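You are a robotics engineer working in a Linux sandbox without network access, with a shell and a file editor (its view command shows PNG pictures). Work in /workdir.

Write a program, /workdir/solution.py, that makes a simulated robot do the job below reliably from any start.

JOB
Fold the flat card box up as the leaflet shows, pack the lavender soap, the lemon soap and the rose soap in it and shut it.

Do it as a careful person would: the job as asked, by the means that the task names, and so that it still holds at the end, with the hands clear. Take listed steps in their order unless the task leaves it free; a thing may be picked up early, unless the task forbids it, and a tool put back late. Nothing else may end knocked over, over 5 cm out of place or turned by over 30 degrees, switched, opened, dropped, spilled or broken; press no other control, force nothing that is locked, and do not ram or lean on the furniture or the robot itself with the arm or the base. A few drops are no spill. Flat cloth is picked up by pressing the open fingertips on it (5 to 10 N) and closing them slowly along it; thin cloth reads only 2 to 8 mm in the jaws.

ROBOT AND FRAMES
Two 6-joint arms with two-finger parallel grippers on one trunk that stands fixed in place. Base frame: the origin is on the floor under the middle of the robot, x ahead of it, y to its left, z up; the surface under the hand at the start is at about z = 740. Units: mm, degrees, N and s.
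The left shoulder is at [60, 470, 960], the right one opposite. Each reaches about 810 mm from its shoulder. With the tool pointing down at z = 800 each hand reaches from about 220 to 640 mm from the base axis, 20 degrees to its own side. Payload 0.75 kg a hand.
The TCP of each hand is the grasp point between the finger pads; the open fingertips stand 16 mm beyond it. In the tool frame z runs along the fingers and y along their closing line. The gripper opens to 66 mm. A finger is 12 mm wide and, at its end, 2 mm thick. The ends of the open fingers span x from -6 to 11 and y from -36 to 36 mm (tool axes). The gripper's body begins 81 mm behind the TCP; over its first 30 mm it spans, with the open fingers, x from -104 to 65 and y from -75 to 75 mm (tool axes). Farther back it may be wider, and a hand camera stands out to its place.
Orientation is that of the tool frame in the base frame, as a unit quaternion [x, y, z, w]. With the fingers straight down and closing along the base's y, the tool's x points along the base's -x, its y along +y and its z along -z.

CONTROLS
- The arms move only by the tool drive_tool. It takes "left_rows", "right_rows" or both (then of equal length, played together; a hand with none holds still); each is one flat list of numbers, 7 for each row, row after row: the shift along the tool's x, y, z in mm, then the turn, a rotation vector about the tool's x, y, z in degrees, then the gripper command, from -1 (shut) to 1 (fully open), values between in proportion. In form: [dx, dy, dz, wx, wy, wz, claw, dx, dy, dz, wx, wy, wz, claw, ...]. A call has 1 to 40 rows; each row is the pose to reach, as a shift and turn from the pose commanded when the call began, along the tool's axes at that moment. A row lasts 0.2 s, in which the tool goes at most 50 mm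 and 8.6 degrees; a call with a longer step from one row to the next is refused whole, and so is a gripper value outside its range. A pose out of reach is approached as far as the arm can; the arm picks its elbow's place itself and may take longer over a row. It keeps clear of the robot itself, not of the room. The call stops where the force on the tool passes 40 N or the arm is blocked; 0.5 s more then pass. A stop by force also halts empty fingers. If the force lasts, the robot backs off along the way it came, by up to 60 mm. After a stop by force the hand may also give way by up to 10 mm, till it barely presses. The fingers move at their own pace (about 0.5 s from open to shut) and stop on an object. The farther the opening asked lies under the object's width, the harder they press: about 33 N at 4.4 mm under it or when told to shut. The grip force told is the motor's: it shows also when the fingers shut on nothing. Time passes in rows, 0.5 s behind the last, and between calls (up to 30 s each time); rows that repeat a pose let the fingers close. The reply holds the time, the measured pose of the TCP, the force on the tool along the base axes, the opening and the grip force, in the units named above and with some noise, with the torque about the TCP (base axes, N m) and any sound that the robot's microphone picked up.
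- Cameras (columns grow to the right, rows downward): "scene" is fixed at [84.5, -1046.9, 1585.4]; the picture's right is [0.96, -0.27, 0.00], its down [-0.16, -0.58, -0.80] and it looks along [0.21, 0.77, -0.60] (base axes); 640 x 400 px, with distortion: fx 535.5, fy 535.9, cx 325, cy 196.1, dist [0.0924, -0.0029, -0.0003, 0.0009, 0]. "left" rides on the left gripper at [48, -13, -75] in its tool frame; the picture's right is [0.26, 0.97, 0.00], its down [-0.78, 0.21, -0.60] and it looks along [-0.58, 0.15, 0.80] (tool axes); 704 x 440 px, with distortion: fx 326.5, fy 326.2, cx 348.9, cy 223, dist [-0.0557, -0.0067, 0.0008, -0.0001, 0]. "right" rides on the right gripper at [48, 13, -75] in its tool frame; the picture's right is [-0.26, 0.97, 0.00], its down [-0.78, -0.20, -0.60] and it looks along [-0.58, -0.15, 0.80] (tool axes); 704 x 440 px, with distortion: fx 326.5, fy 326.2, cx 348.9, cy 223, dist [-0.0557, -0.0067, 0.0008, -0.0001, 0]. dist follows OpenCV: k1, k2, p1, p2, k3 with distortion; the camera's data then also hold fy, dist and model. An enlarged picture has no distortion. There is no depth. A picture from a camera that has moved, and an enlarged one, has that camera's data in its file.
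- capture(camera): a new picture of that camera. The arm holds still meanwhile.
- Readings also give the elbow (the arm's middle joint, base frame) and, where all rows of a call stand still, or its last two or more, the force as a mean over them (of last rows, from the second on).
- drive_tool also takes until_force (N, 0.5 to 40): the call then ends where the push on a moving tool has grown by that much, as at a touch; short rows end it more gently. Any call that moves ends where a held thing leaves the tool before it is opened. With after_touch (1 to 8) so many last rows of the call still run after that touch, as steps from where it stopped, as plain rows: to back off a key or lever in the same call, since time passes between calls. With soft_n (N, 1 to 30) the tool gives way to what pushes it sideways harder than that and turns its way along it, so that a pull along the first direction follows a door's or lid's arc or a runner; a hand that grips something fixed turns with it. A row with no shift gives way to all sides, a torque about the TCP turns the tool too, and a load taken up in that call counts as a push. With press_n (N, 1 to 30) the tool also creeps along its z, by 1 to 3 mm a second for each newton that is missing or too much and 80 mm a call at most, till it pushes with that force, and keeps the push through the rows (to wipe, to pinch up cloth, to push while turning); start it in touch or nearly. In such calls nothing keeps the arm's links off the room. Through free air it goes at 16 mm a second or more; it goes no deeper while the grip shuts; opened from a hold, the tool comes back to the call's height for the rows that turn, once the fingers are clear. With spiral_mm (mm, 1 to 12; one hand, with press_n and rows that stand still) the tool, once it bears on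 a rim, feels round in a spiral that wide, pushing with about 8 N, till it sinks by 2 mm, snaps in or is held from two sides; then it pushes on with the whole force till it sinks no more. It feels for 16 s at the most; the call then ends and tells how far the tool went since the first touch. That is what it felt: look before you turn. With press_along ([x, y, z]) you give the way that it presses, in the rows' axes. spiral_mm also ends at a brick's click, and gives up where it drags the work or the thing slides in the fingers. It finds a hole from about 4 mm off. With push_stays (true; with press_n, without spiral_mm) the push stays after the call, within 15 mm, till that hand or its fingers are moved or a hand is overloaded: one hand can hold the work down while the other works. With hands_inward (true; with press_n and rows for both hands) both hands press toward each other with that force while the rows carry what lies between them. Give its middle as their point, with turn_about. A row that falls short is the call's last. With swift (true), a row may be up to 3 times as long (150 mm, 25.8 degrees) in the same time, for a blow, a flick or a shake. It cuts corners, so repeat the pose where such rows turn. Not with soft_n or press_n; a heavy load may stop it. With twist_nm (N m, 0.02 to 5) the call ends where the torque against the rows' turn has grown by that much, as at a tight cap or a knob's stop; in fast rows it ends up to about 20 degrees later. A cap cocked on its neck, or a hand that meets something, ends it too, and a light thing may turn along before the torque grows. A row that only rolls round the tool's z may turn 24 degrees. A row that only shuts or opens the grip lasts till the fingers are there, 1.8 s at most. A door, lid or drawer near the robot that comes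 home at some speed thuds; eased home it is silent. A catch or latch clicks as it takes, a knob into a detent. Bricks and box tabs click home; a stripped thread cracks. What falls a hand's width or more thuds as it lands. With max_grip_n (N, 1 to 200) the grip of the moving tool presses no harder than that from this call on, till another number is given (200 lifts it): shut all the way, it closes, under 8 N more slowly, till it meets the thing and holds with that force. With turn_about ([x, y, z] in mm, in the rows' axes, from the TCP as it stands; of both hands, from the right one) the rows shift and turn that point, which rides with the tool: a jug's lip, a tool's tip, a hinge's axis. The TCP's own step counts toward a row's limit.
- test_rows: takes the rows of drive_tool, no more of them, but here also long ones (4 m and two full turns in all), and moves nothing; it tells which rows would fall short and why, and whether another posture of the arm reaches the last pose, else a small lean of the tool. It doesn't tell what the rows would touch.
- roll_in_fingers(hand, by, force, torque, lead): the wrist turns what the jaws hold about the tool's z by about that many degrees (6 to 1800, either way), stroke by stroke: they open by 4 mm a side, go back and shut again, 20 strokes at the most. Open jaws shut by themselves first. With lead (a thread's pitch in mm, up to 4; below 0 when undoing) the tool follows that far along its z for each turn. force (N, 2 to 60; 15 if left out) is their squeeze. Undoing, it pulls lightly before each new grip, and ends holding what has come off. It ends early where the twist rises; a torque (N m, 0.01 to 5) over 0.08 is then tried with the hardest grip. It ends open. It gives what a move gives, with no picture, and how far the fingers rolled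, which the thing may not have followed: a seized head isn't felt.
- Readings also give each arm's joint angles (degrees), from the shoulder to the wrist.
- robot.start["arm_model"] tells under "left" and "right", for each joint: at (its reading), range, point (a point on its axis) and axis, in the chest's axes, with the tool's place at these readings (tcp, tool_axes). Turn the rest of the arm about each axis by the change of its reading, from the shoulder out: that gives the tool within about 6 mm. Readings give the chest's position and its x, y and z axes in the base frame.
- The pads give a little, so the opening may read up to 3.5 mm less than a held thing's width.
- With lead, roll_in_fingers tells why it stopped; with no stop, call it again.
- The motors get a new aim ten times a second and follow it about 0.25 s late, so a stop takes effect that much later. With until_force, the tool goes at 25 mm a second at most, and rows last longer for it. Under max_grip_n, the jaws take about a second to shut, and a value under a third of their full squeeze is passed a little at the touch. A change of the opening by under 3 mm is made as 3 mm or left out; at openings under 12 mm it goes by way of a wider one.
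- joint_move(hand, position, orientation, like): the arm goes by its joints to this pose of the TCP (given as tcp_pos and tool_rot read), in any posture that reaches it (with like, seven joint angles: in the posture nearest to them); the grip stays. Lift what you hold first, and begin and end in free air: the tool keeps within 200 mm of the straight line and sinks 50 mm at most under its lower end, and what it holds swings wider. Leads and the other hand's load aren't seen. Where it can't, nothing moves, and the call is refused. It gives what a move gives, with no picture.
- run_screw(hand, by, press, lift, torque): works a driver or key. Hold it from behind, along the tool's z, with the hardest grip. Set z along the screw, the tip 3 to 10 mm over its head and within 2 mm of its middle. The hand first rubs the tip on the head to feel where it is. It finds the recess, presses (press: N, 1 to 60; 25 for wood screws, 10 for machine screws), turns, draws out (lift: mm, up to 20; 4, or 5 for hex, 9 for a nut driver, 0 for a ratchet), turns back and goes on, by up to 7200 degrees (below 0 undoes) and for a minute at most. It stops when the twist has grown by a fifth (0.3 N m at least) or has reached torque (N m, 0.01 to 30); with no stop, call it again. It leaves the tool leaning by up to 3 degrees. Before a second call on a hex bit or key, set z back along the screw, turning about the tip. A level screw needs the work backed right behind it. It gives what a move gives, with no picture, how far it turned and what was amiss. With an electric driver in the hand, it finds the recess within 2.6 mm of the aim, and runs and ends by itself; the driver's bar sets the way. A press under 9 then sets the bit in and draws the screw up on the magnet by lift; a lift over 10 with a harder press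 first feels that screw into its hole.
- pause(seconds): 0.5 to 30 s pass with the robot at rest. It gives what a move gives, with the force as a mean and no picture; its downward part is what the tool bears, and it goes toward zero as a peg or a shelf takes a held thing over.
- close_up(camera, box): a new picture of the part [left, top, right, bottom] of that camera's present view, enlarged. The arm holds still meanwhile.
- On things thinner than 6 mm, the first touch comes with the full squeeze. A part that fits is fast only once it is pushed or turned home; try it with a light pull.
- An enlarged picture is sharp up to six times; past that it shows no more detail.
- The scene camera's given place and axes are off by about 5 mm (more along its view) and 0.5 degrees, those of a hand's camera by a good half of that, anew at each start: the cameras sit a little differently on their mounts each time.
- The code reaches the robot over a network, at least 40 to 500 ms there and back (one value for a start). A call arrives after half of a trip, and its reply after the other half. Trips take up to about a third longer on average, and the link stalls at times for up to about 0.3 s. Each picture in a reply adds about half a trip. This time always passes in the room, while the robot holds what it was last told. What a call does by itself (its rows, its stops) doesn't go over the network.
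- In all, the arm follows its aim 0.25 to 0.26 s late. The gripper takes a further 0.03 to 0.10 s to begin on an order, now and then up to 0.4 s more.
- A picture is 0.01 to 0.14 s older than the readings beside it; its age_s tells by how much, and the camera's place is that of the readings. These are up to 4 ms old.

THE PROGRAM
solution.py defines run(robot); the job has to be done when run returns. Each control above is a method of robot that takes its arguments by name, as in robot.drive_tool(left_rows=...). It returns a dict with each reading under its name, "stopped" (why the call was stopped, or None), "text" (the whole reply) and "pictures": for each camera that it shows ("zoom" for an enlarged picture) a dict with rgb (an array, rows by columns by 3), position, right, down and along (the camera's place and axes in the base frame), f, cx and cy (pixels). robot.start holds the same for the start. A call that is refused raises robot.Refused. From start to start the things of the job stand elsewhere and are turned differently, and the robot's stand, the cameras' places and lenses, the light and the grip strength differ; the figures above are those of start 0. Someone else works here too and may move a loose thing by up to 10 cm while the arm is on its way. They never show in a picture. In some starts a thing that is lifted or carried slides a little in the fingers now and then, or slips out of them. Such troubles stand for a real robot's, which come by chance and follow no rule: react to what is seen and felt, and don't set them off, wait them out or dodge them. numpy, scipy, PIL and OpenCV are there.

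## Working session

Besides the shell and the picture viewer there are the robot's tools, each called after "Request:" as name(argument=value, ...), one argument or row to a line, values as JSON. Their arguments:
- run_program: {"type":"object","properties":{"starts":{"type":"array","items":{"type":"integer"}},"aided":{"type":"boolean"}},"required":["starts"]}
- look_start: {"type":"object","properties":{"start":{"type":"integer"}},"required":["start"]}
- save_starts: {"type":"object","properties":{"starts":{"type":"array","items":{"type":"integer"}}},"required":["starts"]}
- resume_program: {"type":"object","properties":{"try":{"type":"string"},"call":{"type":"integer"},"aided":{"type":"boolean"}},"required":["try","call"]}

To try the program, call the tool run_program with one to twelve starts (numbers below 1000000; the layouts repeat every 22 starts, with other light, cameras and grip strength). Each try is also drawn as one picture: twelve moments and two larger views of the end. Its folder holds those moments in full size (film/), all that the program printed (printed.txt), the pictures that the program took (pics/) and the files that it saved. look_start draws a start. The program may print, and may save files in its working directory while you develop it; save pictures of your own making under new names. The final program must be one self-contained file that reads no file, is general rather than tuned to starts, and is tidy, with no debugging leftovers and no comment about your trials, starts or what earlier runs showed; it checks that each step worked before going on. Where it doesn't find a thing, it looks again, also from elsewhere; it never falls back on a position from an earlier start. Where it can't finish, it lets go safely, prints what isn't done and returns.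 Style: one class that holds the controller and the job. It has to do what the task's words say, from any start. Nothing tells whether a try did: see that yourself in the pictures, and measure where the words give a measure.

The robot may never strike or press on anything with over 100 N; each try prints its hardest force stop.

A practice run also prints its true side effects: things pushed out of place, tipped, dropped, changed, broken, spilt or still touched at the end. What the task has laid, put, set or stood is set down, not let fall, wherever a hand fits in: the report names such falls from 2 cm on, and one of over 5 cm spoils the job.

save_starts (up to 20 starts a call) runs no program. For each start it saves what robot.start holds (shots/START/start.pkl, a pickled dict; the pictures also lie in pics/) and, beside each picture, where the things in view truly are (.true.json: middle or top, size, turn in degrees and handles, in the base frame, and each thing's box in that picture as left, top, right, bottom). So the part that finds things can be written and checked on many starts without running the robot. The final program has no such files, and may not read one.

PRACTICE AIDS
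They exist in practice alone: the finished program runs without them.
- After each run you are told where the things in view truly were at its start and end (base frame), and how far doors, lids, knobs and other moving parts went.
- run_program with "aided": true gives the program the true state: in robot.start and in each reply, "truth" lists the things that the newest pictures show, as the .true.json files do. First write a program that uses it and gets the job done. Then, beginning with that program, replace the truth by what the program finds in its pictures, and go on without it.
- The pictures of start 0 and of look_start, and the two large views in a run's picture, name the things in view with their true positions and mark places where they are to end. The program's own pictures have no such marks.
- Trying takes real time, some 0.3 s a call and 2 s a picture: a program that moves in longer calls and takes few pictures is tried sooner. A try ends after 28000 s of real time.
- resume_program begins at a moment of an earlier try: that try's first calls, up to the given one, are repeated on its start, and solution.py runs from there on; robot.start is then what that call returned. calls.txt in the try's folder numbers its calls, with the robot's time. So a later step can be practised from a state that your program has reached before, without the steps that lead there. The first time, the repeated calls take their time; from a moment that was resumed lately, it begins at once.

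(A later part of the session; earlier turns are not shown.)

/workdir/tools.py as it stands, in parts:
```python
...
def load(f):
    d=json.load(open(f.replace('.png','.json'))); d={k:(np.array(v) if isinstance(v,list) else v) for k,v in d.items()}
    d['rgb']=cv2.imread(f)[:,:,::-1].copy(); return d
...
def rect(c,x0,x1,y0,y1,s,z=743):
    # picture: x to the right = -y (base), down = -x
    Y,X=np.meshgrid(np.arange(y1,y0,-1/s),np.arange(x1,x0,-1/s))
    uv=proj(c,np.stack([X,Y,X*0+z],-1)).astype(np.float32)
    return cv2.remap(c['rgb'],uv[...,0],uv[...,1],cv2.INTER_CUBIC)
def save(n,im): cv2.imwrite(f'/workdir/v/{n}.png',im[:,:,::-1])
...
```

```bash
cd /workdir && cat exp.py flat.py dev.py tools.py last.sh solution.py
```

```text
from ctl import *
from dev import Rec
import os
np.set_printoptions(precision=1,suppress=True,linewidth=200)
TIP=np.array([2.5,0,16.])
def dirv(az,tilt): return rz(az)@np.array([np.sin(np.radians(tilt)),0,-np.cos(np.radians(tilt))])
def orient(az,tilt,roll): return rz(az)@ry(180-tilt)@rz(roll)   # points toward az; roll 0: camera(+x) underneath/behind
def at(R,p,tip=TIP): return T(R,np.asarray(p,float)-R@tip)
class Exp(Ctl):
    PARK={'left':T(ry(180),[380,520,1000]),'right':T(orient(30,0,0),[330,-380,1060])}
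    def park(s,*hs): s.move(joint=True,speed=200,turn=35,**{h:[ik(h,s.PARK[h])] for h in hs})
    def cam(s,h,q,off=None,mount=None): return fk(h,q+(s.off[h] if off is None else off))@(s.mount[h] if mount is None else mount)
    def survey(s,h,n=6):
        rng=np.random.default_rng(0); c=s.B[:3,3]; cand=[]; d=c-SH[h]; az=np.degrees(np.arctan2(d[1],d[0])); P=app(s.B,samples()[0]); cp=s.robot.start['pictures'][h]
        for k in range(1500):
            R=orient(az+rng.uniform(-70,70),rng.uniform(0,50),rng.uniform(-150,150)); C=T(R)@s.mount[h]
            if C[2,2]>-.6: continue
            p=c+np.r_[rng.uniform(-40,40,2),0]-C[:3,2]*rng.uniform(230,330)-C[:3,3]; M=T(R,p); q=ik(h,M)
            if not ok(q,15) or q[2]<25 or q[4]<20 or p[2]<840 or not 280<p[0]<470 or abs(q[3])>60 or (p-R[:,2]*130)[0]<280: continue
            C=M@s.mount[h]; u=pix(cp,app(inv(C),P)); v=(u[:,0]>0)&(u[:,0]<704)&(u[:,1]>0)&(u[:,1]<np.where(abs(u[:,0]-370)<120,440,150))
            if v.sum()<170: continue
            A=inv(C@T(None,[0,0,150])); J=[vec(A@s.cam(h,q+e*.01)@T(None,[0,0,150]))/.01 for e in np.eye(6)]+[vec(A@C@mat(e*.01)@T(None,[0,0,150]))/.01 for e in np.eye(6)]
            J=np.array(J).T*np.array([2,2,2,8,8,8])[:,None]; cand.append((q,J.T@J))
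        H=np.diag(1/np.array([1,1,1,2,2,2,3,3,4,.4,.4,.4])**2); out=[]
        for k in range(n):
            q,I=max(cand,key=lambda c:np.linalg.slogdet(H+c[1])[1]); H=H+I; out.append(q)
        return sorted(out,key=lambda q:q[5])
    def solve(s):
        def res(x):
            B=T(rz(x[3]),x[:3]); out=[]; A=T(None,[0,0,150]); pr=[]
            for i,h in enumerate(HANDS):
                o,m=x[4+12*i:10+12*i],x[10+12*i:16+12*i]; pr+=[o/[1,1,1,2,2,2],m/[3,3,4,.4,.4,.4]]
                for hh,q,X in s.obs:
                    if hh==h: out.append(vec(inv(s.cam(h,q,o,s.mount0[h]@mat(m))@A)@B@inv(X)@A)*[2,2,2,8,8,8])
            return np.r_[np.ravel(out),np.ravel(pr),(x[2]-740)/3]
        x0=np.r_[s.B[:3,3],vec(s.B)[5],np.zeros(24)]; r=least_squares(res,x0,loss='soft_l1',f_scale=2); x=r.x; s.B=T(rz(x[3]),x[:3])
        for i,h in enumerate(HANDS): s.off[h]=x[4+12*i:10+12*i]; s.mount[h]=s.mount0[h]@mat(x[10+12*i:16+12*i])
        return x,np.sqrt((r.fun[:-25]**2).mean())
    def calibrate(s):
        s.obs=[]
        for h in HANDS: s.sync(h,ik(h,s.PARK[h]))
        for h in ('right','left'):
            for q in s.survey(h):
                s.move(joint=True,speed=200,turn=35,**{h:[q]}); c=s.shot(h); q=near(h,campose(c)@inv(s.mount0[h]),s.q[h])
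                X,n,e=fitflat(c,inv(s.cam(h,q))@s.B)
                if n>100 and e<.4: s.obs.append((h,q,X))
                else: print('poor view',n,e)
            s.park(h)
        x,e=s.solve(); print('cal',x[:4],x[4:].reshape(4,6),e)
    def truth(s,show=True):
        r=s.robot.capture(camera='scene'); t={x['name'].replace('flat card box','').strip():x for x in r['truth']}
        if show: print('  truth',t.get('',{}).get('centre'),t.get('',{}).get('yaw'),t.get('',{}).get('tilt'),{''.join(w[0] for w in k.split()):round(v['now']) for k,v in t.items() if 'now' in v and abs(v['now'])>.9})
        return t
    def zoom(s,p=(0,0,30),w=450):
        cam=s.scene; C=campose(cam); P=app(inv(C),app(s.B,p)); u=pix(cam,P); r=w/2/P[2]*cam['f']; u=np.clip(u,[r,r*.62],[640-r,400-r*.62])
        r=s.robot.close_up(camera='scene',box=[int(u[0]-r),int(u[1]-r*.62),int(u[0]+r),int(u[1]+r*.62)])
        if 'truth' in r:
            t={x['name'].replace('flat card box','').strip():x for x in r['truth']}
            print('  truth',t.get('',{}).get('centre'),t.get('',{}).get('yaw'),t.get('',{}).get('tilt'),{''.join(w[0] for w in k.split()):round(v['now']) for k,v in t.items() if 'now' in v and abs(v['now'])>.9})
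    def tip(s,h,tip=TIP): return app(inv(s.B)@s.tool(h),tip)
    def check(s,name):
        d={k:v for k,v in s.__dict__.items() if k!='robot'}; pickle.dump(d,open(f'{name}.pkl','wb')); print('checkpoint',name,'call',s.calls+len(s.robot.log)-1)
        d['calls']=s.calls+len(s.robot.log)-1; pickle.dump(d,open(f'{name}.pkl','wb'))
    @classmethod
    def restore(c,robot,f):
        s=c.__new__(c); s.load={h:np.zeros(3) for h in HANDS}; s.__dict__.update(pickle.load(open('/workdir/runs/'+f+'.pkl','rb'))); s.robot=robot; return s
from kin import *
import cv2
from scipy.optimize import least_squares
from scipy.ndimage import map_coordinates
HALF=[(0,197.3),(32.3,197.3),(34,200.3),(66,200.3),(67.7,197.3),(85.9,197.3),(88.7,145),(92.5,145),(92.5,96.5),(94.3,96.5),(94.3,153.2),(127.2,153.2),(137.3,133.3),(137.3,93),(139.2,93),(139.2,-93),(137.3,-93),(137.3,-128),(127.3,-148),(94.3,-148),(94.3,-96.5),(91.3,-96.5),(91.3,-144.7),(87.5,-144.7),(87.5,-150.3),(95,-151.9),(103,-157.2),(110,-165),(116.1,-174),(121.8,-184),(126.7,-194.5),(126.7,-304.8),(87.5,-319.8),(87.5,-327),(81.5,-327),(70.3,-366.6),(0,-366.6)]
SLOT=[(32,88),(32,92.5),(68.3,92.5),(68.3,88)]
def outline(half=HALF):
    h=np.array(half,float); return np.vstack([h,(h*[-1,1])[-2:0:-1]])
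def samples(step=4,half=HALF):
    o=outline(half); P=[];N=[];I=[]
    for i,(a,b) in enumerate(zip(o,np.roll(o,-1,0))):
        L=np.linalg.norm(b-a)
        if L<9: continue
        d=(b-a)/L
        if abs(d[0])<.01 and 91<abs(a[0])<95: continue
        for t in np.arange(2.5,L-2,step): P.append(a+d*t); N.append([-d[1],d[0]]); I.append(i)
    return np.c_[P,np.zeros(len(P))],np.c_[N,np.zeros(len(P))],np.array(I)
def pix(c,q):
    x,y=q[...,0]/q[...,2],q[...,1]/q[...,2]
    if 'dist' in c:
        k1,k2,p1,p2,k3=c['dist']; r=np.minimum(x*x+y*y,3); g=1+k1*r+k2*r*r
        x,y=x*g+2*p1*x*y+p2*(r+2*x*x), y*g+p1*(r+2*y*y)+2*p2*x*y
    return np.stack([c['f']*x+c['cx'],c.get('fy',c['f'])*y+c['cy']],-1)
def app(M,P): return np.asarray(P,float)@M[:3,:3].T+M[:3,3]
def fitflat(c,X,half=HALF,ranges=(45,30,20,12,7,4,3,3),full=False):
    # X: box(floor bottom at z=0) -> camera
    im=c['rgb'].astype(np.float32); F=cv2.GaussianBlur(im[...,0]-im[...,1],(0,0),.8); G=cv2.GaussianBlur(im[...,1],(0,0),.8)
    P0,N,I=samples(half=half); H,W=F.shape
    for rg in ranges:
        cam=inv(X)[:3,3]; P=P0.copy(); P[:,2]=np.where(((cam-P0)*N).sum(1)>0,0,3)
        q=app(X,P); u=pix(c,q); t=pix(c,app(X,P+np.cross(N,[0,0,1])))-u; n=np.c_[-t[:,1],t[:,0]]; n/=np.linalg.norm(n,axis=1)[:,None]
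        n*=np.sign(((pix(c,app(X,P+N))-u)*n).sum(1))[:,None]
        s=np.arange(-rg-4,rg+4.1,.5); L=u[:,None]+n[:,None]*s[:,None]
        f=map_coordinates(F,[L[...,1],L[...,0]],order=1,cval=np.nan); g=map_coordinates(G,[L[...,1],L[...,0]],order=1,cval=np.nan)
        d=(f[:,6:-10]-f[:,10:-6]); good=(f[:,:-16]>12)&(f[:,16:]<-2)&(g[:,16:]>70)&(g[:,:-16]>70)
        d=np.nan_to_num(np.where(good,d,0)); k=d.argmax(1); v=(d.max(1)>6)&(q[:,2]>30)&(k>0)&(k<d.shape[1]-1)
        i=np.arange(len(k)); k=np.clip(k,1,d.shape[1]-2); a,b,e=d[i,k-1],d[i,k],d[i,k+1]; off=s[8:-8][k]+.5*np.clip((a-e)/(2*(a-2*b+e)-1e-9),-.5,.5)
        m=(u+n*off[:,None])[v]; Pv=P[v]; nv=n[v]; X0=X
        if v.sum()<20: return X,0,9
        res=lambda x: np.r_[((pix(c,app(mat(x)@X0,Pv))-m)*nv).sum(1),x[:3]*.02,x[3:]*.02]
        r=least_squares(res,np.zeros(6),loss='cauchy',f_scale=max(rg/6,.4)); X=mat(r.x)@X0
    e=r.fun[:-6]
    if full: return X,P[v],N[v],I[v],m,nv,e
    return X,(abs(e)<1).sum(),np.median(abs(e))
import pickle, numpy as np
class Rec:
    """Logs every call and reply (without pixels)."""
    def __init__(s, robot):
        s.r=robot; s.log=[('start',{},s.strip(robot.start))]; s.start=robot.start; s.Refused=robot.Refused
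    def strip(s,r):
        d={k:v for k,v in r.items() if k!='pictures'}
        d['pictures']={c:{k:v for k,v in p.items() if k!='rgb'} for c,p in (r.get('pictures') or {}).items()}
        return d
    def __getattr__(s,n):
        f=getattr(s.r,n)
        def g(**k):
            r=f(**k); s.log.append((n,k,s.strip(r))); return r
        return g
    def save(s): pickle.dump(s.log,open('log.pkl','wb'))
import json,cv2,numpy as np,pickle,glob
def load(f):
    d=json.load(open(f.replace('.png','.json'))); d={k:(np.array(v) if isinstance(v,list) else v) for k,v in d.items()}
    d['rgb']=cv2.imread(f)[:,:,::-1].copy(); return d
def proj(c,P):
    q=(np.asarray(P,float)-c['position'])@np.array([c['right'],c['down'],c['along']]).T
    x,y=q[...,0]/q[...,2],q[...,1]/q[...,2]
    if 'dist' in c:
        k1,k2,p1,p2,k3=c['dist']; r=x*x+y*y; g=1+k1*r+k2*r*r+k3*r**3
        x,y=x*g+2*p1*x*y+p2*(r+2*x*x), y*g+p1*(r+2*y*y)+2*p2*x*y
    return np.stack([c['f']*x+c['cx'],c.get('fy',c['f'])*y+c['cy']],-1)
def rect(c,x0,x1,y0,y1,s,z=743):
    # picture: x to the right = -y (base), down = -x
    Y,X=np.meshgrid(np.arange(y1,y0,-1/s),np.arange(x1,x0,-1/s))
    uv=proj(c,np.stack([X,Y,X*0+z],-1)).astype(np.float32)
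    return cv2.remap(c['rgb'],uv[...,0],uv[...,1],cv2.INTER_CUBIC)
def save(n,im): cv2.imwrite(f'/workdir/v/{n}.png',im[:,:,::-1])
def sheet(fs,name,cols=4,w=480):
    ims=[]
    for f in fs:
        m=cv2.imread(f) if isinstance(f,str) else np.ascontiguousarray(f[:,:,::-1])
        m=cv2.resize(m,(w,w*5//8),interpolation=cv2.INTER_AREA)
        if isinstance(f,str): cv2.putText(m,f.split('/')[-1][:-4],(4,16),0,.5,(0,0,255),2)
        ims.append(m)
    while len(ims)%cols: ims.append(ims[0]*0)
    cv2.imwrite(f'/workdir/v/{name}.png',np.vstack([np.hstack(ims[i:i+cols]) for i in range(0,len(ims),cols)]))
#!/bin/bash
# last.sh [cols] [w] [pattern] [slice]: print output of the newest run and sheet its pictures
d=${D:-$(ls -d runs/* | tail -1)}; echo $d; grep -v '^\.\.\.\.' $d/printed.txt | cut -c1-260 | tail -${N:-60}
python3 -c "
from tools import *
fs=sorted(glob.glob('$d/pics/*${3:-zoom}*.png'))[${4:-:}]
if fs: sheet(fs,'s',${1:-3},${2:-480})"
import sys; sys.path.insert(0,'/workdir')
from exp import *
def run(robot):
    robot=Rec(robot); j=Exp.restore(robot,'011_start4/hold')
    try:
        def setup(e,n,L,az,tilt,g=66):
            e=np.array(e+[0.]); n=np.array(n+[0.]); R2=orient(az,tilt,-90); s=-np.sign(R2[2,1]); tp=np.array([[-2,s*g/2,16],[7,s*g/2,16]]); d=tp@R2.T@n; tp=tp[np.argmin(d)] if abs(d[0]-d[1])>1 else tp.mean(0)
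            W=lambda u,z,fu=0,fz=0:(j.B@at(R2,e+n*u+[0,0,z],tp),g,n*fu+[0,0,fz])
            A=lambda a,r,f=0:W(r*np.cos(np.radians(a))-L,r*np.sin(np.radians(a)),-f*np.cos(np.radians(a)),-f*np.sin(np.radians(a)))
            return W,A,tp,e
        W,A,tp,e=setup([0,197.3],[0,1],101,-90,42)
        j.move(joint=True,speed=200,turn=35,left=[W(6,60)]); j.move(left=[W(6,10)]); j.move(speed=20,left=[W(4,0,0,-1)]); print(j.tip('left',tp)-e)
        for fu,fz in ((0,-6),(-4,-6),(-7,-6),(-10,-6),(-12,-6),(-8,-2),(-6,1)):
            j.move(speed=20,left=[W(0,0,fu,fz)]); print(fu,fz,j.tip('left',tp)-e,j.tip('right'),end=''); j.zoom(e,150)
        j.move(speed=60,left=[W(15,25),W(15,70)])
        W,A,tp,e=setup([110,153.2],[0,1],60,-90,15)
        j.move(joint=True,speed=200,turn=35,left=[W(10,60)]); j.move(left=[W(10,10)]); j.move(speed=20,left=[W(10,0,0,-1),W(0,0,0,-1),W(0,0,-3,-1)]); print(j.tip('left',tp)-e)
        j.move(speed=60,left=[A(a,60,3) for a in (10,20,30,40,50)]); print(j.tip('left',tp)-e,end=''); j.zoom(e,250)
        j.move(speed=60,left=[A(50,75),A(20,80)]); j.zoom(e,250)
    finally: robot.save()
```

View /workdir/start0/pics/000_scene.png

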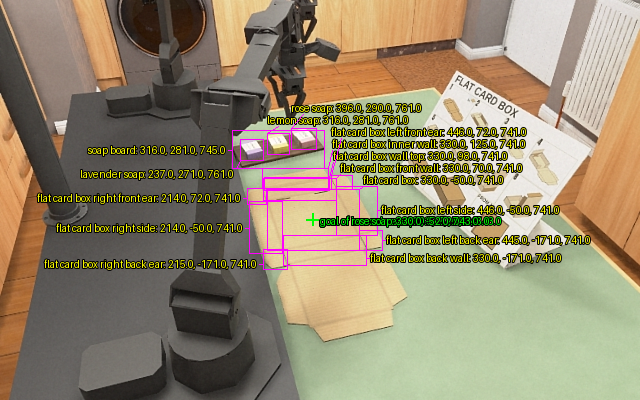

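```bash
cd /workdir && ls v runs; ls runs/013_start4 runs/013_start4/pics; cat start0/pics/000_scene.true.json 2>/dev/null | head -c 3000; ls shots/4 shots/4/pics; cat shots/4/pics/*scene*.true.json | head -c 5000; nproc; free -g
```

```text
runs:
003_start4
004_start4
005_start0
005_start4
006_start4
007_start4
008_start4
009_start4
010_start4
011_start4
012_start4
013_start4

v:
leaf.png
rect.png
s.png
sc0.png
sc1.png
runs/013_start4:
calls.txt
film
film.png
log.pkl
pics
printed.txt
solution.py

runs/013_start4/pics:
048_zoom.json
048_zoom.png
050_zoom.json
050_zoom.png
052_zoom.json
052_zoom.png
054_zoom.json
054_zoom.png
057_zoom.json
057_zoom.png
059_zoom.json
059_zoom.png
061_zoom.json
061_zoom.png
069_zoom.json
069_zoom.png
071_zoom.json
071_zoom.png
shots/4:
pics
start.pkl

shots/4/pics:
000_left.json
000_left.png
000_left.true.json
000_right.json
000_right.png
000_right.true.json
000_scene.json
000_scene.png
000_scene.true.json
{"time_s": 0.0, "things": [{"name": "flat card box", "centre": [330.0, 0.0, 741.0], "size": [183.0, 193.0, 3.0], "yaw": -180.0, "tilt": 0, "foot_top_z": [740.0, 743.0], "box": [287, 173, 396, 270]}, {"name": "lavender soap", "centre": [239.0, 316.0, 761.0], "size": [75.0, 46.0, 22.0], "yaw": -78.0, "tilt": 0, "foot_top_z": [750.0, 772.0], "box": [284, 333, 319, 374]}, {"name": "flat card box inside", "top": [330.0, -2.0, 743.0], "size": [156.0, 156.0], "yaw": -180.0}, {"name": "lemon soap", "centre": [318.0, 330.0, 761.0], "size": [75.0, 46.0, 22.0], "yaw": -83.0, "tilt": 0, "foot_top_z": [750.0, 772.0], "box": [250, 318, 283, 358]}, {"name": "rose soap", "centre": [397.0, 343.0, 761.0], "size": [75.0, 46.0, 22.0], "yaw": -77.0, "tilt": 0, "foot_top_z": [750.0, 772.0], "box": [218, 304, 245, 331]}, {"name": "flat card box right side", "centre":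 [214.0, 0.0, 741.0], "moves": "turns", "axis": [0.0, 1.0, 0.0], "pivot": [239.0, 0.0, 741.0], "now": 0.0, "shut_open": [90.0, 0.0], "box": [358, 206, 415, 279]}, {"name": "flat card box front wall", "centre": [330.0, 120.0, 741.0], "moves": "turns", "axis": [1.0, 0.0, 0.0], "pivot": [330.0, 96.0, 741.0], "now": -0.0, "shut_open": [90.0, 0.0], "box": [273, 232, 357, 288]}, {"name": "flat card box right front ear", "centre": [214.0, 122.0, 741.0], "handles": [[219.0, 145.0, 741.0]], "moves": "turns", "axis": [1.0, 0.0, 0.0], "pivot": [214.0, 93.0, 741.0], "now": -0.0, "shut_open": [90.0, 0.0], "box": [345, 269, 377, 299]}, {"name": "flat card box back wall", "centre": [330.0, -121.0, 741.0], "moves": "turns", "axis": [-1.0, 0.0, 0.0], "pivot": [330.0, -97.0, 741.0], "now": -0.0, "shut_open": [90.0, 0.0], "box": [330, 162, 405, 205]}, {"name": "flat card box wall top", "centre": [330.0, 148.0, 741.0], "moves": "turns", "axis": [1.0, 0.0, 0.0], "pivot": [330.0, 144.0, 741.0], "now": -0.0, "shut_open": [90.0, 0.0], "box": [274, 249, 345, 289]}, {"name": "flat card box right back ear", "centre": [215.0, -121.0, 741.0], "handles": [[219.0, -141.0, 741.0]], "moves": "turns", "axis": [-1.0, 0.0, 0.0], "pivot": [214.0, -94.0, 741.0], "now": 0.0, "shut_open": [90.0, 0.0], "box": [397, 190, 420, 214]}, {"name": "flat card box left side", "centre": [446.0, 0.0, 741.0], "moves": "turns", "axis": [0.0, -1.0, 0.0], "pivot": [422.0, 0.0, 741.0], "now": 0.0, "shut_open": [90.0, 0.0], "box": [269, 167, 329, 230]}, {"name": "flat card box inner wall", "centre": [330.0, 175.0, 741.0], "handles": [[330.0, 190.0, 741.0]], "moves": "turns", "axis": [1.0, 0.0, 0.0], "pivot": [330.0, 151.0, 741.0], "now": 0.0, "shut_open": [90.0, 0.0], "box": [263, 251, 344, 307]}, {"name": "flat card box left front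 ear", "centre": [446.0, 122.0, 741.0], "handles": [[436.0, 145.0, 741.0]], "moves": "turns", "axis": [1.0, 0.0, 0.0], "pivot": [446.0, 93.0, 741.0], "now": -0.0, "shut_open": [90.0, 0.0], "box": [259, 221, 286, 250]}, {"name": "flat card box left back ear", "centre": [445.0, -121.0, 741.0], "handles": [[436.0, -141.0, 741.0]], "moves": "turns", "axis": [-1.0, 0.0, 0.0], "pivot": [446.0, -94.0, 741.0], "now": 0.0, "shut_open": [90.0, 0.0], "box": [314, 154, 337, 174]}, {"name": "flat card box lid", "centre": [330.0, -237.0, 741.0], "moves": "turns", "axis": [-1.0, 0.0, 0.0], "pivot": [330.0, -145.0, 741.0], "now": 0.0, "shut_open": [90.0, 0.0], "box": [343, 122, 435, 190]}]}2
               total        used        free      shared  buff/cache   available
Mem:               3           0           3           0           0           3
Swap:              0           0           0
```

View /workdir/v/leaf.png

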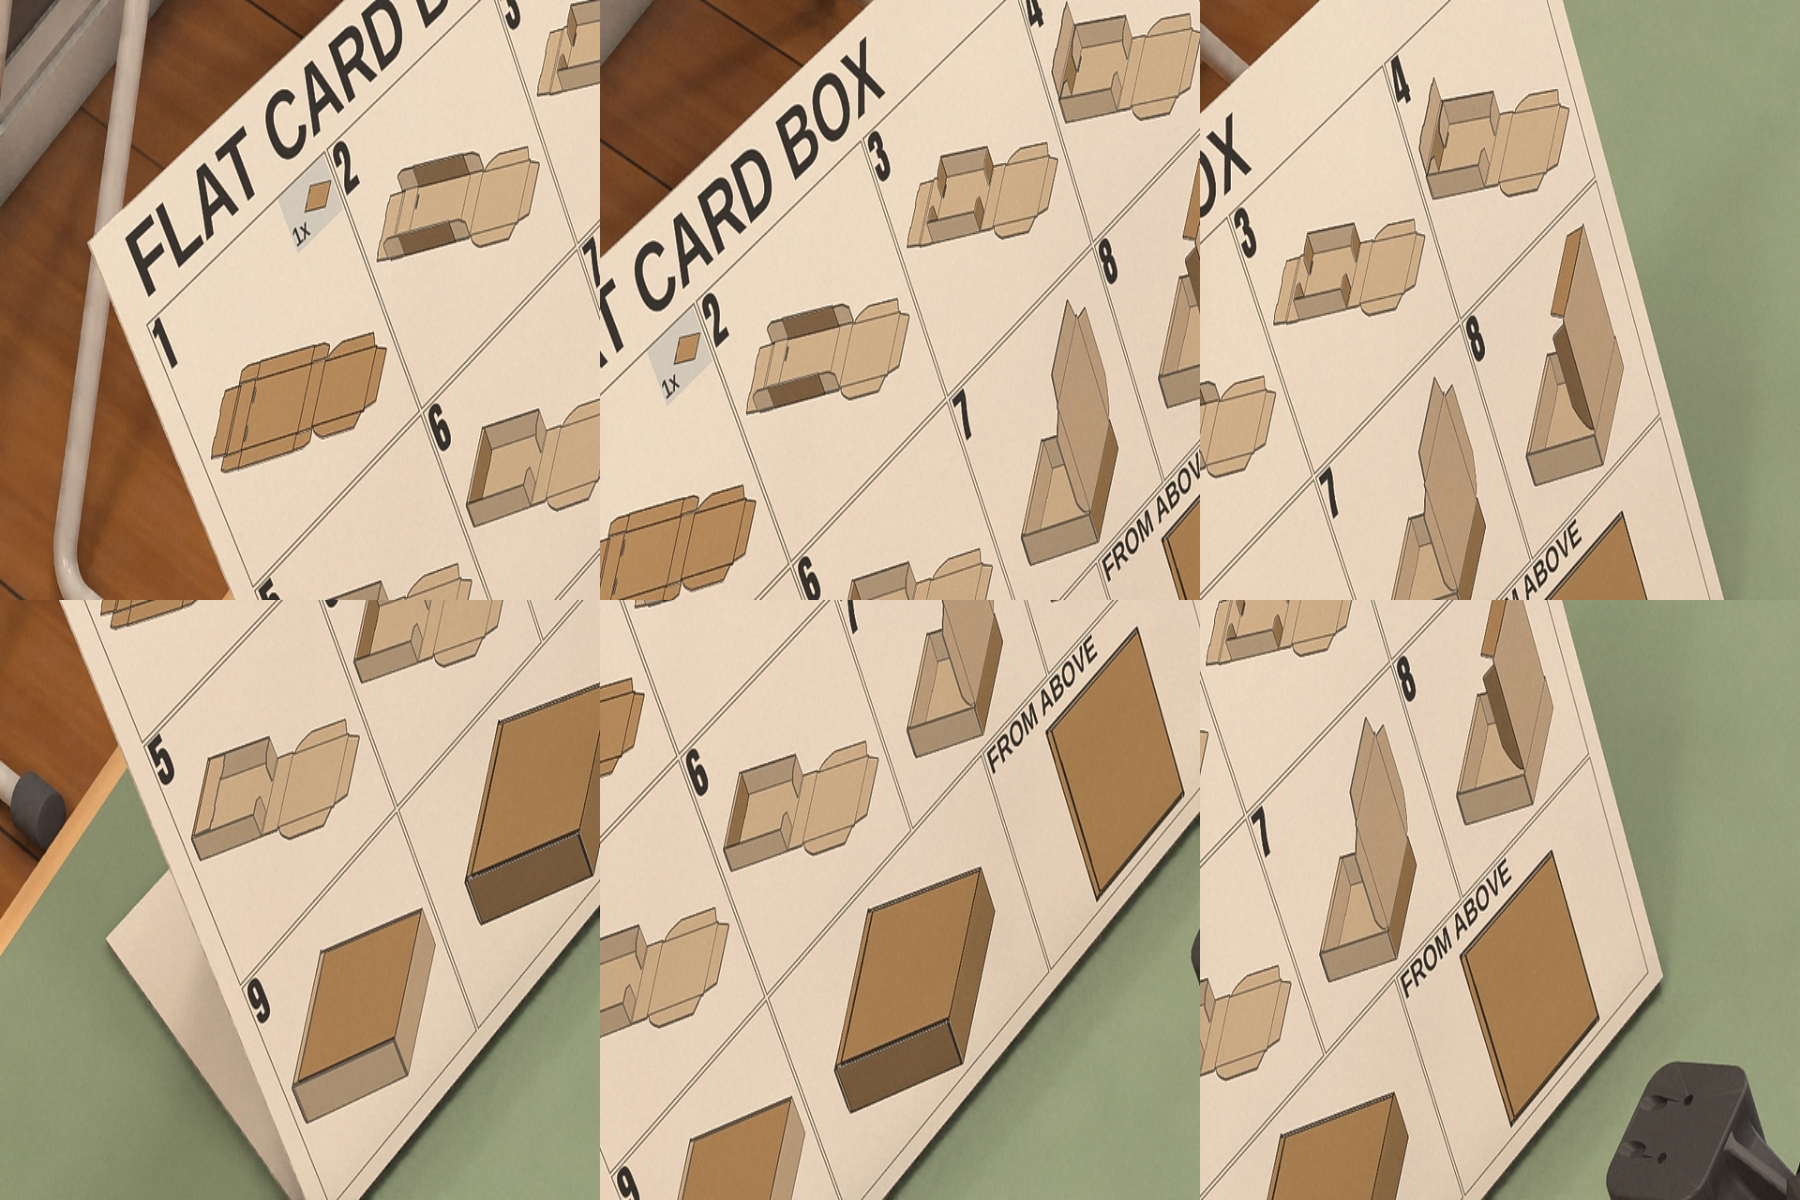

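View /workdir/v/s.png

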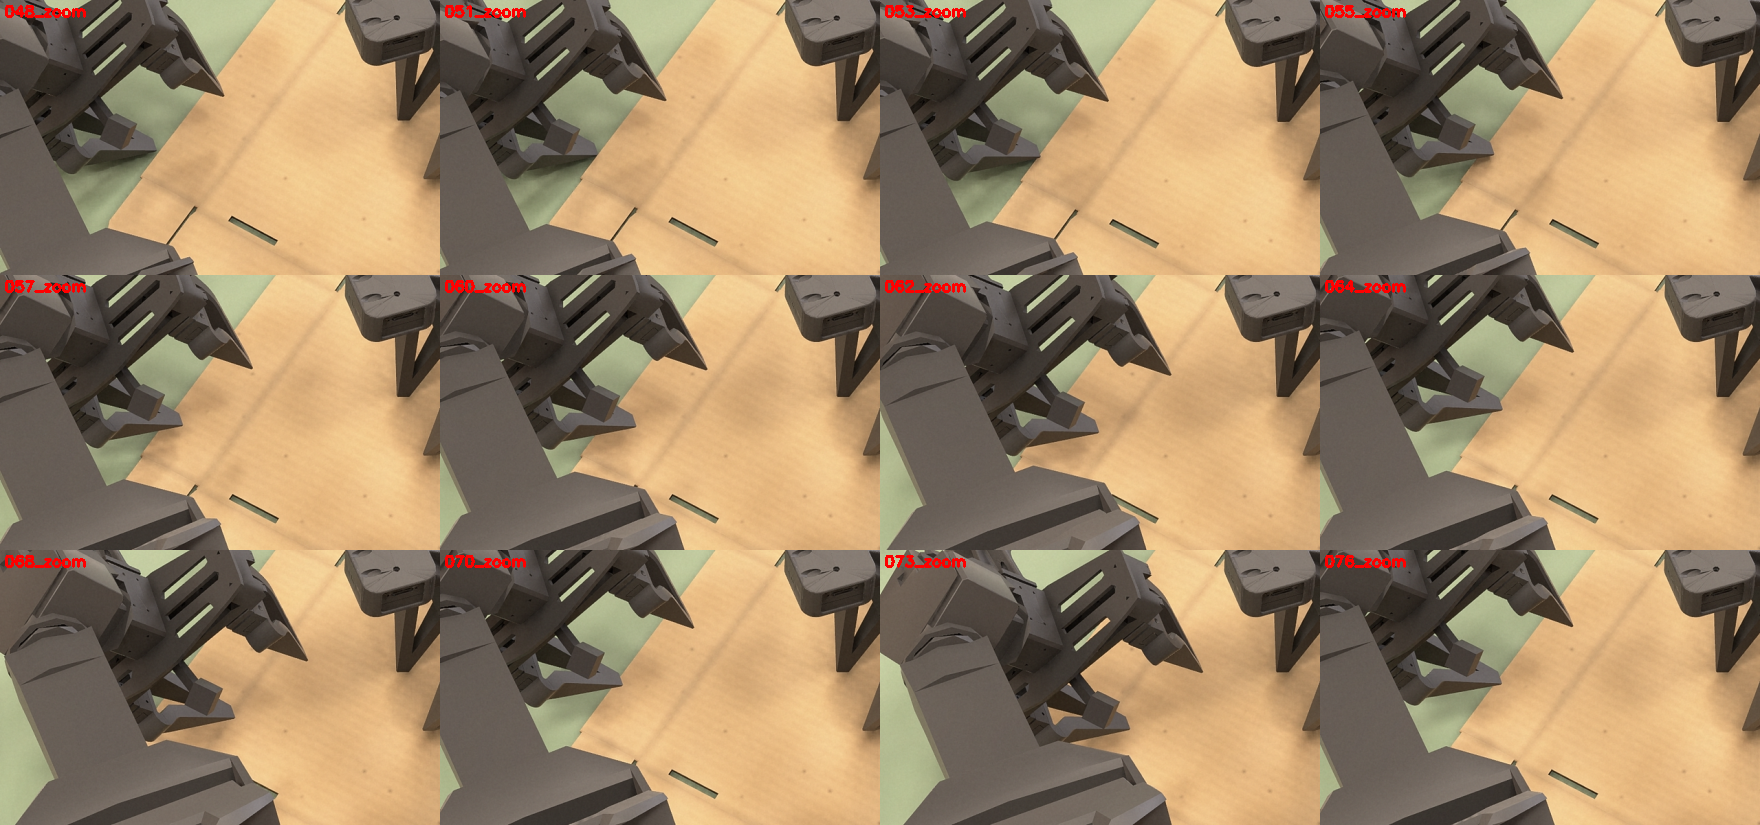

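```bash
cd /workdir && cat runs/013_start4/printed.txt | cut -c1-250; cat runs/011_start4/solution.py; cat runs/008_start4/solution.py
```

```text
[3.4 5.3 0.9]
0 -6 [3.8 5.8 0.5] [-12.1 -28.4   3.2]  truth [330.0, 0.0, 741.0] 180.0 0 {}
-4 -6 [4.1 5.1 1. ] [-11.9 -28.4   3.1]  truth [330.0, 0.0, 741.0] 180.0 0 {}
-7 -6 [ 5.  -0.2  1.3] [-12.1 -28.4   3.1]  truth [330.0, 0.0, 741.0] 180.0 0 {}
-10 -6 [ 5.5 -0.7  1.3] [-12.2 -28.5   3.3]  truth [330.0, 0.0, 741.0] 180.0 0 {}
-12 -6 [ 5.8 -0.9  1.2] [-12.1 -29.    3.3]  truth [331.0, -1.0, 741.0] 180.0 0 {}
-8 -2 [ 6.3 -1.4  1.2] [-12.1 -29.7   3.2]  truth [331.0, -1.0, 741.0] 180.0 0 {}
-6 1 [ 6.6 -1.5  1.4] [-12.  -29.9   3.2]  truth [331.0, -1.0, 741.0] 180.0 0 {}
[-1.5 -2.5  0.2]
[ -2.2 -19.7  43.2]  truth [331.0, -2.0, 741.0] 180.0 0 {'lfe': 46, 'wt': 1, 'iw': 1}
  truth [331.0, -2.0, 741.0] 180.0 0 {'lfe': 18, 'wt': 1, 'iw': 1}
import sys; sys.path.insert(0,'/workdir')
from exp import *
def run(robot):
    robot=Rec(robot); j=Exp.restore(robot,'008_start4/cal')
    try:
        R=orient(50,25,0); H=lambda p,F=0:(j.B@at(R,p),50,[0,0,-F])
        j.move(joint=True,speed=200,turn=35,right=[H([-10,-30,80])]); j.move(right=[H([-10,-30,10])]); j.move(speed=20,right=[H([-10,-30,2]),H([-10,-30,2],14)])
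        j.check('hold')
        def trial(name,e,n,az,tilt,Fh,g=66):
            e=np.array(e+[0.]); n=np.array(n+[0.]); R2=orient(az,tilt,-90); s=-np.sign(R2[2,1]); tp=np.array([[-2,s*g/2,16],[7,s*g/2,16]]); d=tp@R2.T@n; tp=tp[np.argmin(d)] if abs(d[0]-d[1])>1 else tp.mean(0)
            W=lambda u,z,fu=0,fz=0:(j.B@at(R2,e+n*u+[0,0,z],tp),g,n*fu+[0,0,fz])
            j.move(joint=True,speed=200,turn=35,left=[W(10,60)]); j.move(left=[W(10,10)]); j.move(speed=20,left=[W(10,0,0,-1),W(0,0,0,-1),W(0,0,-Fh,-1)]); a=j.tip('left',tp)-e
            j.move(speed=30,left=[W(0,10,-Fh,0)]); print(name,az,tilt,Fh,a,j.tip('left',tp)-e); j.zoom(e,250)
            j.move(speed=40,left=[W(15,15),W(15,60)])
        trial('ear',[110,153.2],[0,1],-90,20,3)
        trial('ear',[-110,153.2],[0,1],-90,40,3)
        trial('inner',[0,197.3],[0,1],-90,20,5)
        trial('side',[139.2,70],[1,0],-150,20,7)
        j.zoom()
    finally: robot.save()
import sys; sys.path.insert(0,'/workdir')
from exp import *
def run(robot):
    robot=Rec(robot); j=Exp(robot); j.scene={k:v for k,v in robot.start['pictures']['scene'].items() if k!='rgb'}
    b=[t for t in robot.start['truth'] if t['name']=='flat card box'][0]; j.B=T(rz(b['yaw']+180),b['centre'][:2]+[740])
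    try:
        j.calibrate(); j.check('cal')
        B=j.B
        # right hand: press the floor and drag
        R=orient(60,20,90); P=lambda *p:(j.B@at(R,p),50)
        j.move(joint=True,speed=200,turn=35,right=[P(0,-30,80)]); j.move(right=[P(0,-30,15)]); print(j.tip('right'))
        for z in (8,5,3,1,-2,-5,-10): j.move(speed=20,right=[P(0,-30,z)]); print(z,j.tip('right'),j.last['right_contact_force'])
        j.zoom()
        j.move(speed=30,right=[P(50,-80,-10)]); print(j.tip('right'),j.last['right_contact_force']); j.zoom()
        j.move(right=[P(50,-80,50)]); j.zoom()
    finally: robot.save()
```

```bash
cd /workdir && python3 -c "
import json,glob
for s in range(22):
    d={}
    for f in glob.glob(f'shots/{s}/pics/*.true.json'):
        for t in json.load(open(f))['things']:
            if not t['name'].startswith('flat card box '): d[t['name']]=t
    print(s,' | '.join(f\"{k[:6]} {[int(x) for x in v['centre'][:2]]} {int(v.get('yaw',0))}\" for k,v in sorted(d.items())))
names=set()
for f in glob.glob('shots/*/pics/*.true.json')+glob.glob('runs/*/pics/*.true.json'):
    for t in json.load(open(f))['things']:
        if t['name'] not in names and 'ear' not in t['name']: names.add(t['name']); print({k:v for k,v in t.items() if k!='box'})
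"

```

```text
0 flat c [330, -50] -180 | lavend [237, 271] -80 | lemon  [316, 281] -85 | rose s [396, 290] -79 | soap b [316, 281] -83
1 card b [556, -477] -126 | flat c [339, -127] 135 | lavend [496, 158] -131 | lemon  [553, 102] -136 | rose s [610, 46] -130
2 flat c [339, -127] 135 | lavend [513, 192] -134 | lemon  [568, 134] -139 | rose s [623, 76] -133 | soap b [568, 134] -137
3 flat c [330, 0] -180 | lavend [235, 309] -81 | lemon  [315, 317] -86 | rose s [394, 325] -80 | soap b [315, 317] -84
4 flat c [330, 0] -180 | lavend [239, 316] -78 | lemon  [318, 330] -83 | rose s [397, 343] -77
5 flat c [330, 0] -180 | lavend [249, 334] -95 | lemon  [329, 324] -100 | rose s [408, 313] -94 | soap b [329, 324] -98
6 flat c [268, -198] 135 | lavend [416, 95] -129 | lemon  [475, 41] -134 | rose s [534, -13] -128 | soap b [475, 41] -132
7 card b [467, -540] -139 | flat c [268, -198] 135 | lavend [454, 103] -137 | lemon  [505, 42] -142 | rose s [556, -20] -136 | soap b [505, 42] -140
8 flat c [339, -127] 135 | lavend [520, 178] -129 | lemon  [579, 125] -134 | rose s [639, 71] -128
9 flat c [339, -127] 135 | lavend [513, 165] -127 | lemon  [575, 114] -132 | rose s [636, 63] -126 | soap b [575, 114] -130
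10 card b [541, -487] -140 | flat c [268, -198] 135 | lavend [430, 106] -126 | lemon  [492, 56] -131 | rose s [555, 6] -125
11 card b [589, -417] -126 | flat c [268, -198] 135 | lavend [443, 120] -128 | lemon  [504, 68] -133 | rose s [564, 15] -127 | soap b [504, 68] -131
12 card b [516, -520] -126 | flat c [258, -189] 135 | lavend [437, 85] -117 | lemon  [507, 44] -122 | rose s [576, 4] -116 | soap b [507, 44] -120
13 flat c [332, -127] 135 | lavend [552, 109] -57 | lemon  [622, 149] -62 | rose s [691, 189] -56
14 flat c [330, -50] -180 | lavend [221, 258] -85 | lemon  [301, 261] -90 | rose s [381, 264] -84 | soap b [301, 261] -88
15 card b [545, -518] -126 | flat c [269, -198] 135 | lavend [436, 122] -138 | lemon  [486, 60] -143 | rose s [536, -2] -137 | soap b [486, 60] -141
16 flat c [339, -127] 135 | lavend [516, 179] -135 | lemon  [570, 119] -140 | rose s [624, 60] -134
17 flat c [269, -198] 135 | lavend [432, 108] -126 | lemon  [494, 58] -131 | rose s [556, 7] -125 | soap b [494, 58] -129
18 flat c [339, -127] 135 | lavend [510, 181] -140 | lemon  [558, 117] -145 | rose s [605, 53] -139
19 flat c [339, -127] 135 | lavend [526, 192] -136 | lemon  [579, 132] -141 | rose s [632, 72] -135 | soap b [579, 132] -139
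20 flat c [339, -127] 135 | lavend [489, 161] -133 | lemon  [545, 103] -138 | rose s [600, 46] -132
21 flat c [317, -5] -179 | lavend [246, 315] -86 | lemon  [326, 317] -91 | rose s [406, 318] -85 | soap b [326, 317] -89
{'name': 'flat card box', 'centre': [330.0, 0.0, 741.0], 'size': [183.0, 193.0, 3.0], 'yaw': -180.0, 'tilt': 0, 'foot_top_z': [740.0, 743.0]}
{'name': 'lavender soap', 'centre': [235.0, 309.0, 761.0], 'size': [75.0, 46.0, 22.0], 'yaw': -81.0, 'tilt': 0, 'foot_top_z': [750.0, 772.0]}
{'name': 'flat card box inside', 'top': [330.0, -2.0, 743.0], 'size': [156.0, 156.0], 'yaw': -180.0}
{'name': 'lemon soap', 'centre': [315.0, 317.0, 761.0], 'size': [75.0, 46.0, 22.0], 'yaw': -86.0, 'tilt': 0, 'foot_top_z': [750.0, 772.0]}
{'name': 'rose soap', 'centre': [394.0, 325.0, 761.0], 'size': [75.0, 46.0, 22.0], 'yaw': -80.0, 'tilt': 0, 'foot_top_z': [750.0, 772.0]}
{'name': 'flat card box right side', 'centre': [214.0, 0.0, 741.0], 'moves': 'turns', 'axis': [0.0, 1.0, 0.0], 'pivot': [239.0, 0.0, 741.0], 'now': 0.0, 'shut_open': [90.0, 0.0]}
{'name': 'flat card box front wall', 'centre': [330.0, 120.0, 741.0], 'moves': 'turns', 'axis': [1.0, 0.0, 0.0], 'pivot': [330.0, 96.0, 741.0], 'now': -0.0, 'shut_open': [90.0, 0.0]}
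{'name': 'flat card box wall top', 'centre': [330.0, 148.0, 741.0], 'moves': 'turns', 'axis': [1.0, 0.0, 0.0], 'pivot': [330.0, 144.0, 741.0], 'now': -0.0, 'shut_open': [90.0, 0.0]}
{'name': 'flat card box inner wall', 'centre': [330.0, 175.0, 741.0], 'handles': [[330.0, 190.0, 741.0]], 'moves': 'turns', 'axis': [1.0, 0.0, 0.0], 'pivot': [330.0, 151.0, 741.0], 'now': 0.0, 'shut_open': [90.0, 0.0]}
{'name': 'flat card box left side', 'centre': [446.0, 0.0, 741.0], 'moves': 'turns', 'axis': [0.0, -1.0, 0.0], 'pivot': [422.0, 0.0, 741.0], 'now': 0.0, 'shut_open': [90.0, 0.0]}
{'name': 'flat card box back wall', 'centre': [330.0, -121.0, 741.0], 'moves': 'turns', 'axis': [-1.0, 0.0, 0.0], 'pivot': [330.0, -97.0, 741.0], 'now': -0.0, 'shut_open': [90.0, 0.0]}
{'name': 'soap board', 'centre': [315.0, 317.0, 745.0], 'size': [110.0, 250.0, 10.0], 'yaw': -84.0, 'tilt': 0, 'foot_top_z': [740.0, 750.0]}
{'name': 'flat card box lid', 'centre': [330.0, -237.0, 741.0], 'moves': 'turns', 'axis': [-1.0, 0.0, 0.0], 'pivot': [330.0, -145.0, 741.0], 'now': 0.0, 'shut_open': [90.0, 0.0]}
{'name': 'card box leaflet', 'centre': [504.0, -558.0, 873.0], 'size': [420.0, 193.0, 265.0], 'yaw': -123.0, 'tilt': 0, 'foot_top_z': [740.0, 1005.0]}
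{'name': 'flat card box left lid wing', 'centre': [174.0, -442.0, 741.0], 'handles': [[176.0, -459.0, 741.0]], 'moves': 'turns', 'axis': [-0.71, -0.71, 0.0], 'pivot': [163.0, -427.0, 741.0], 'now': 0.0, 'shut_open': [90.0, 0.0]}
```

```bash
cd /workdir && python3 -c "
from tools import *
ims=[]
for s in (0,3,5,14,1,2,13,18,6,7,10,12):
    c=load(f'shots/{s}/pics/000_scene.png'); im=np.ascontiguousarray(rect(c,0,900,-650,550,.38,740))
    for x in range(0,901,100): cv2.line(im,(0,int((900-x)*.38)),(999,int((900-x)*.38)),(0,0,255) if x==500 else (255,255,255),1)
    for y in range(-600,551,100): cv2.line(im,(int((550-y)*.38),0),(int((550-y)*.38),999),(0,0,255) if y==0 else (255,255,255),1)
    cv2.putText(im,str(s),(4,20),0,.7,(255,0,0),2); ims.append(im)
save('rect',np.vstack([np.hstack(ims[i:i+4]) for i in (0,4,8)]))"
```

```text
(no output)
```

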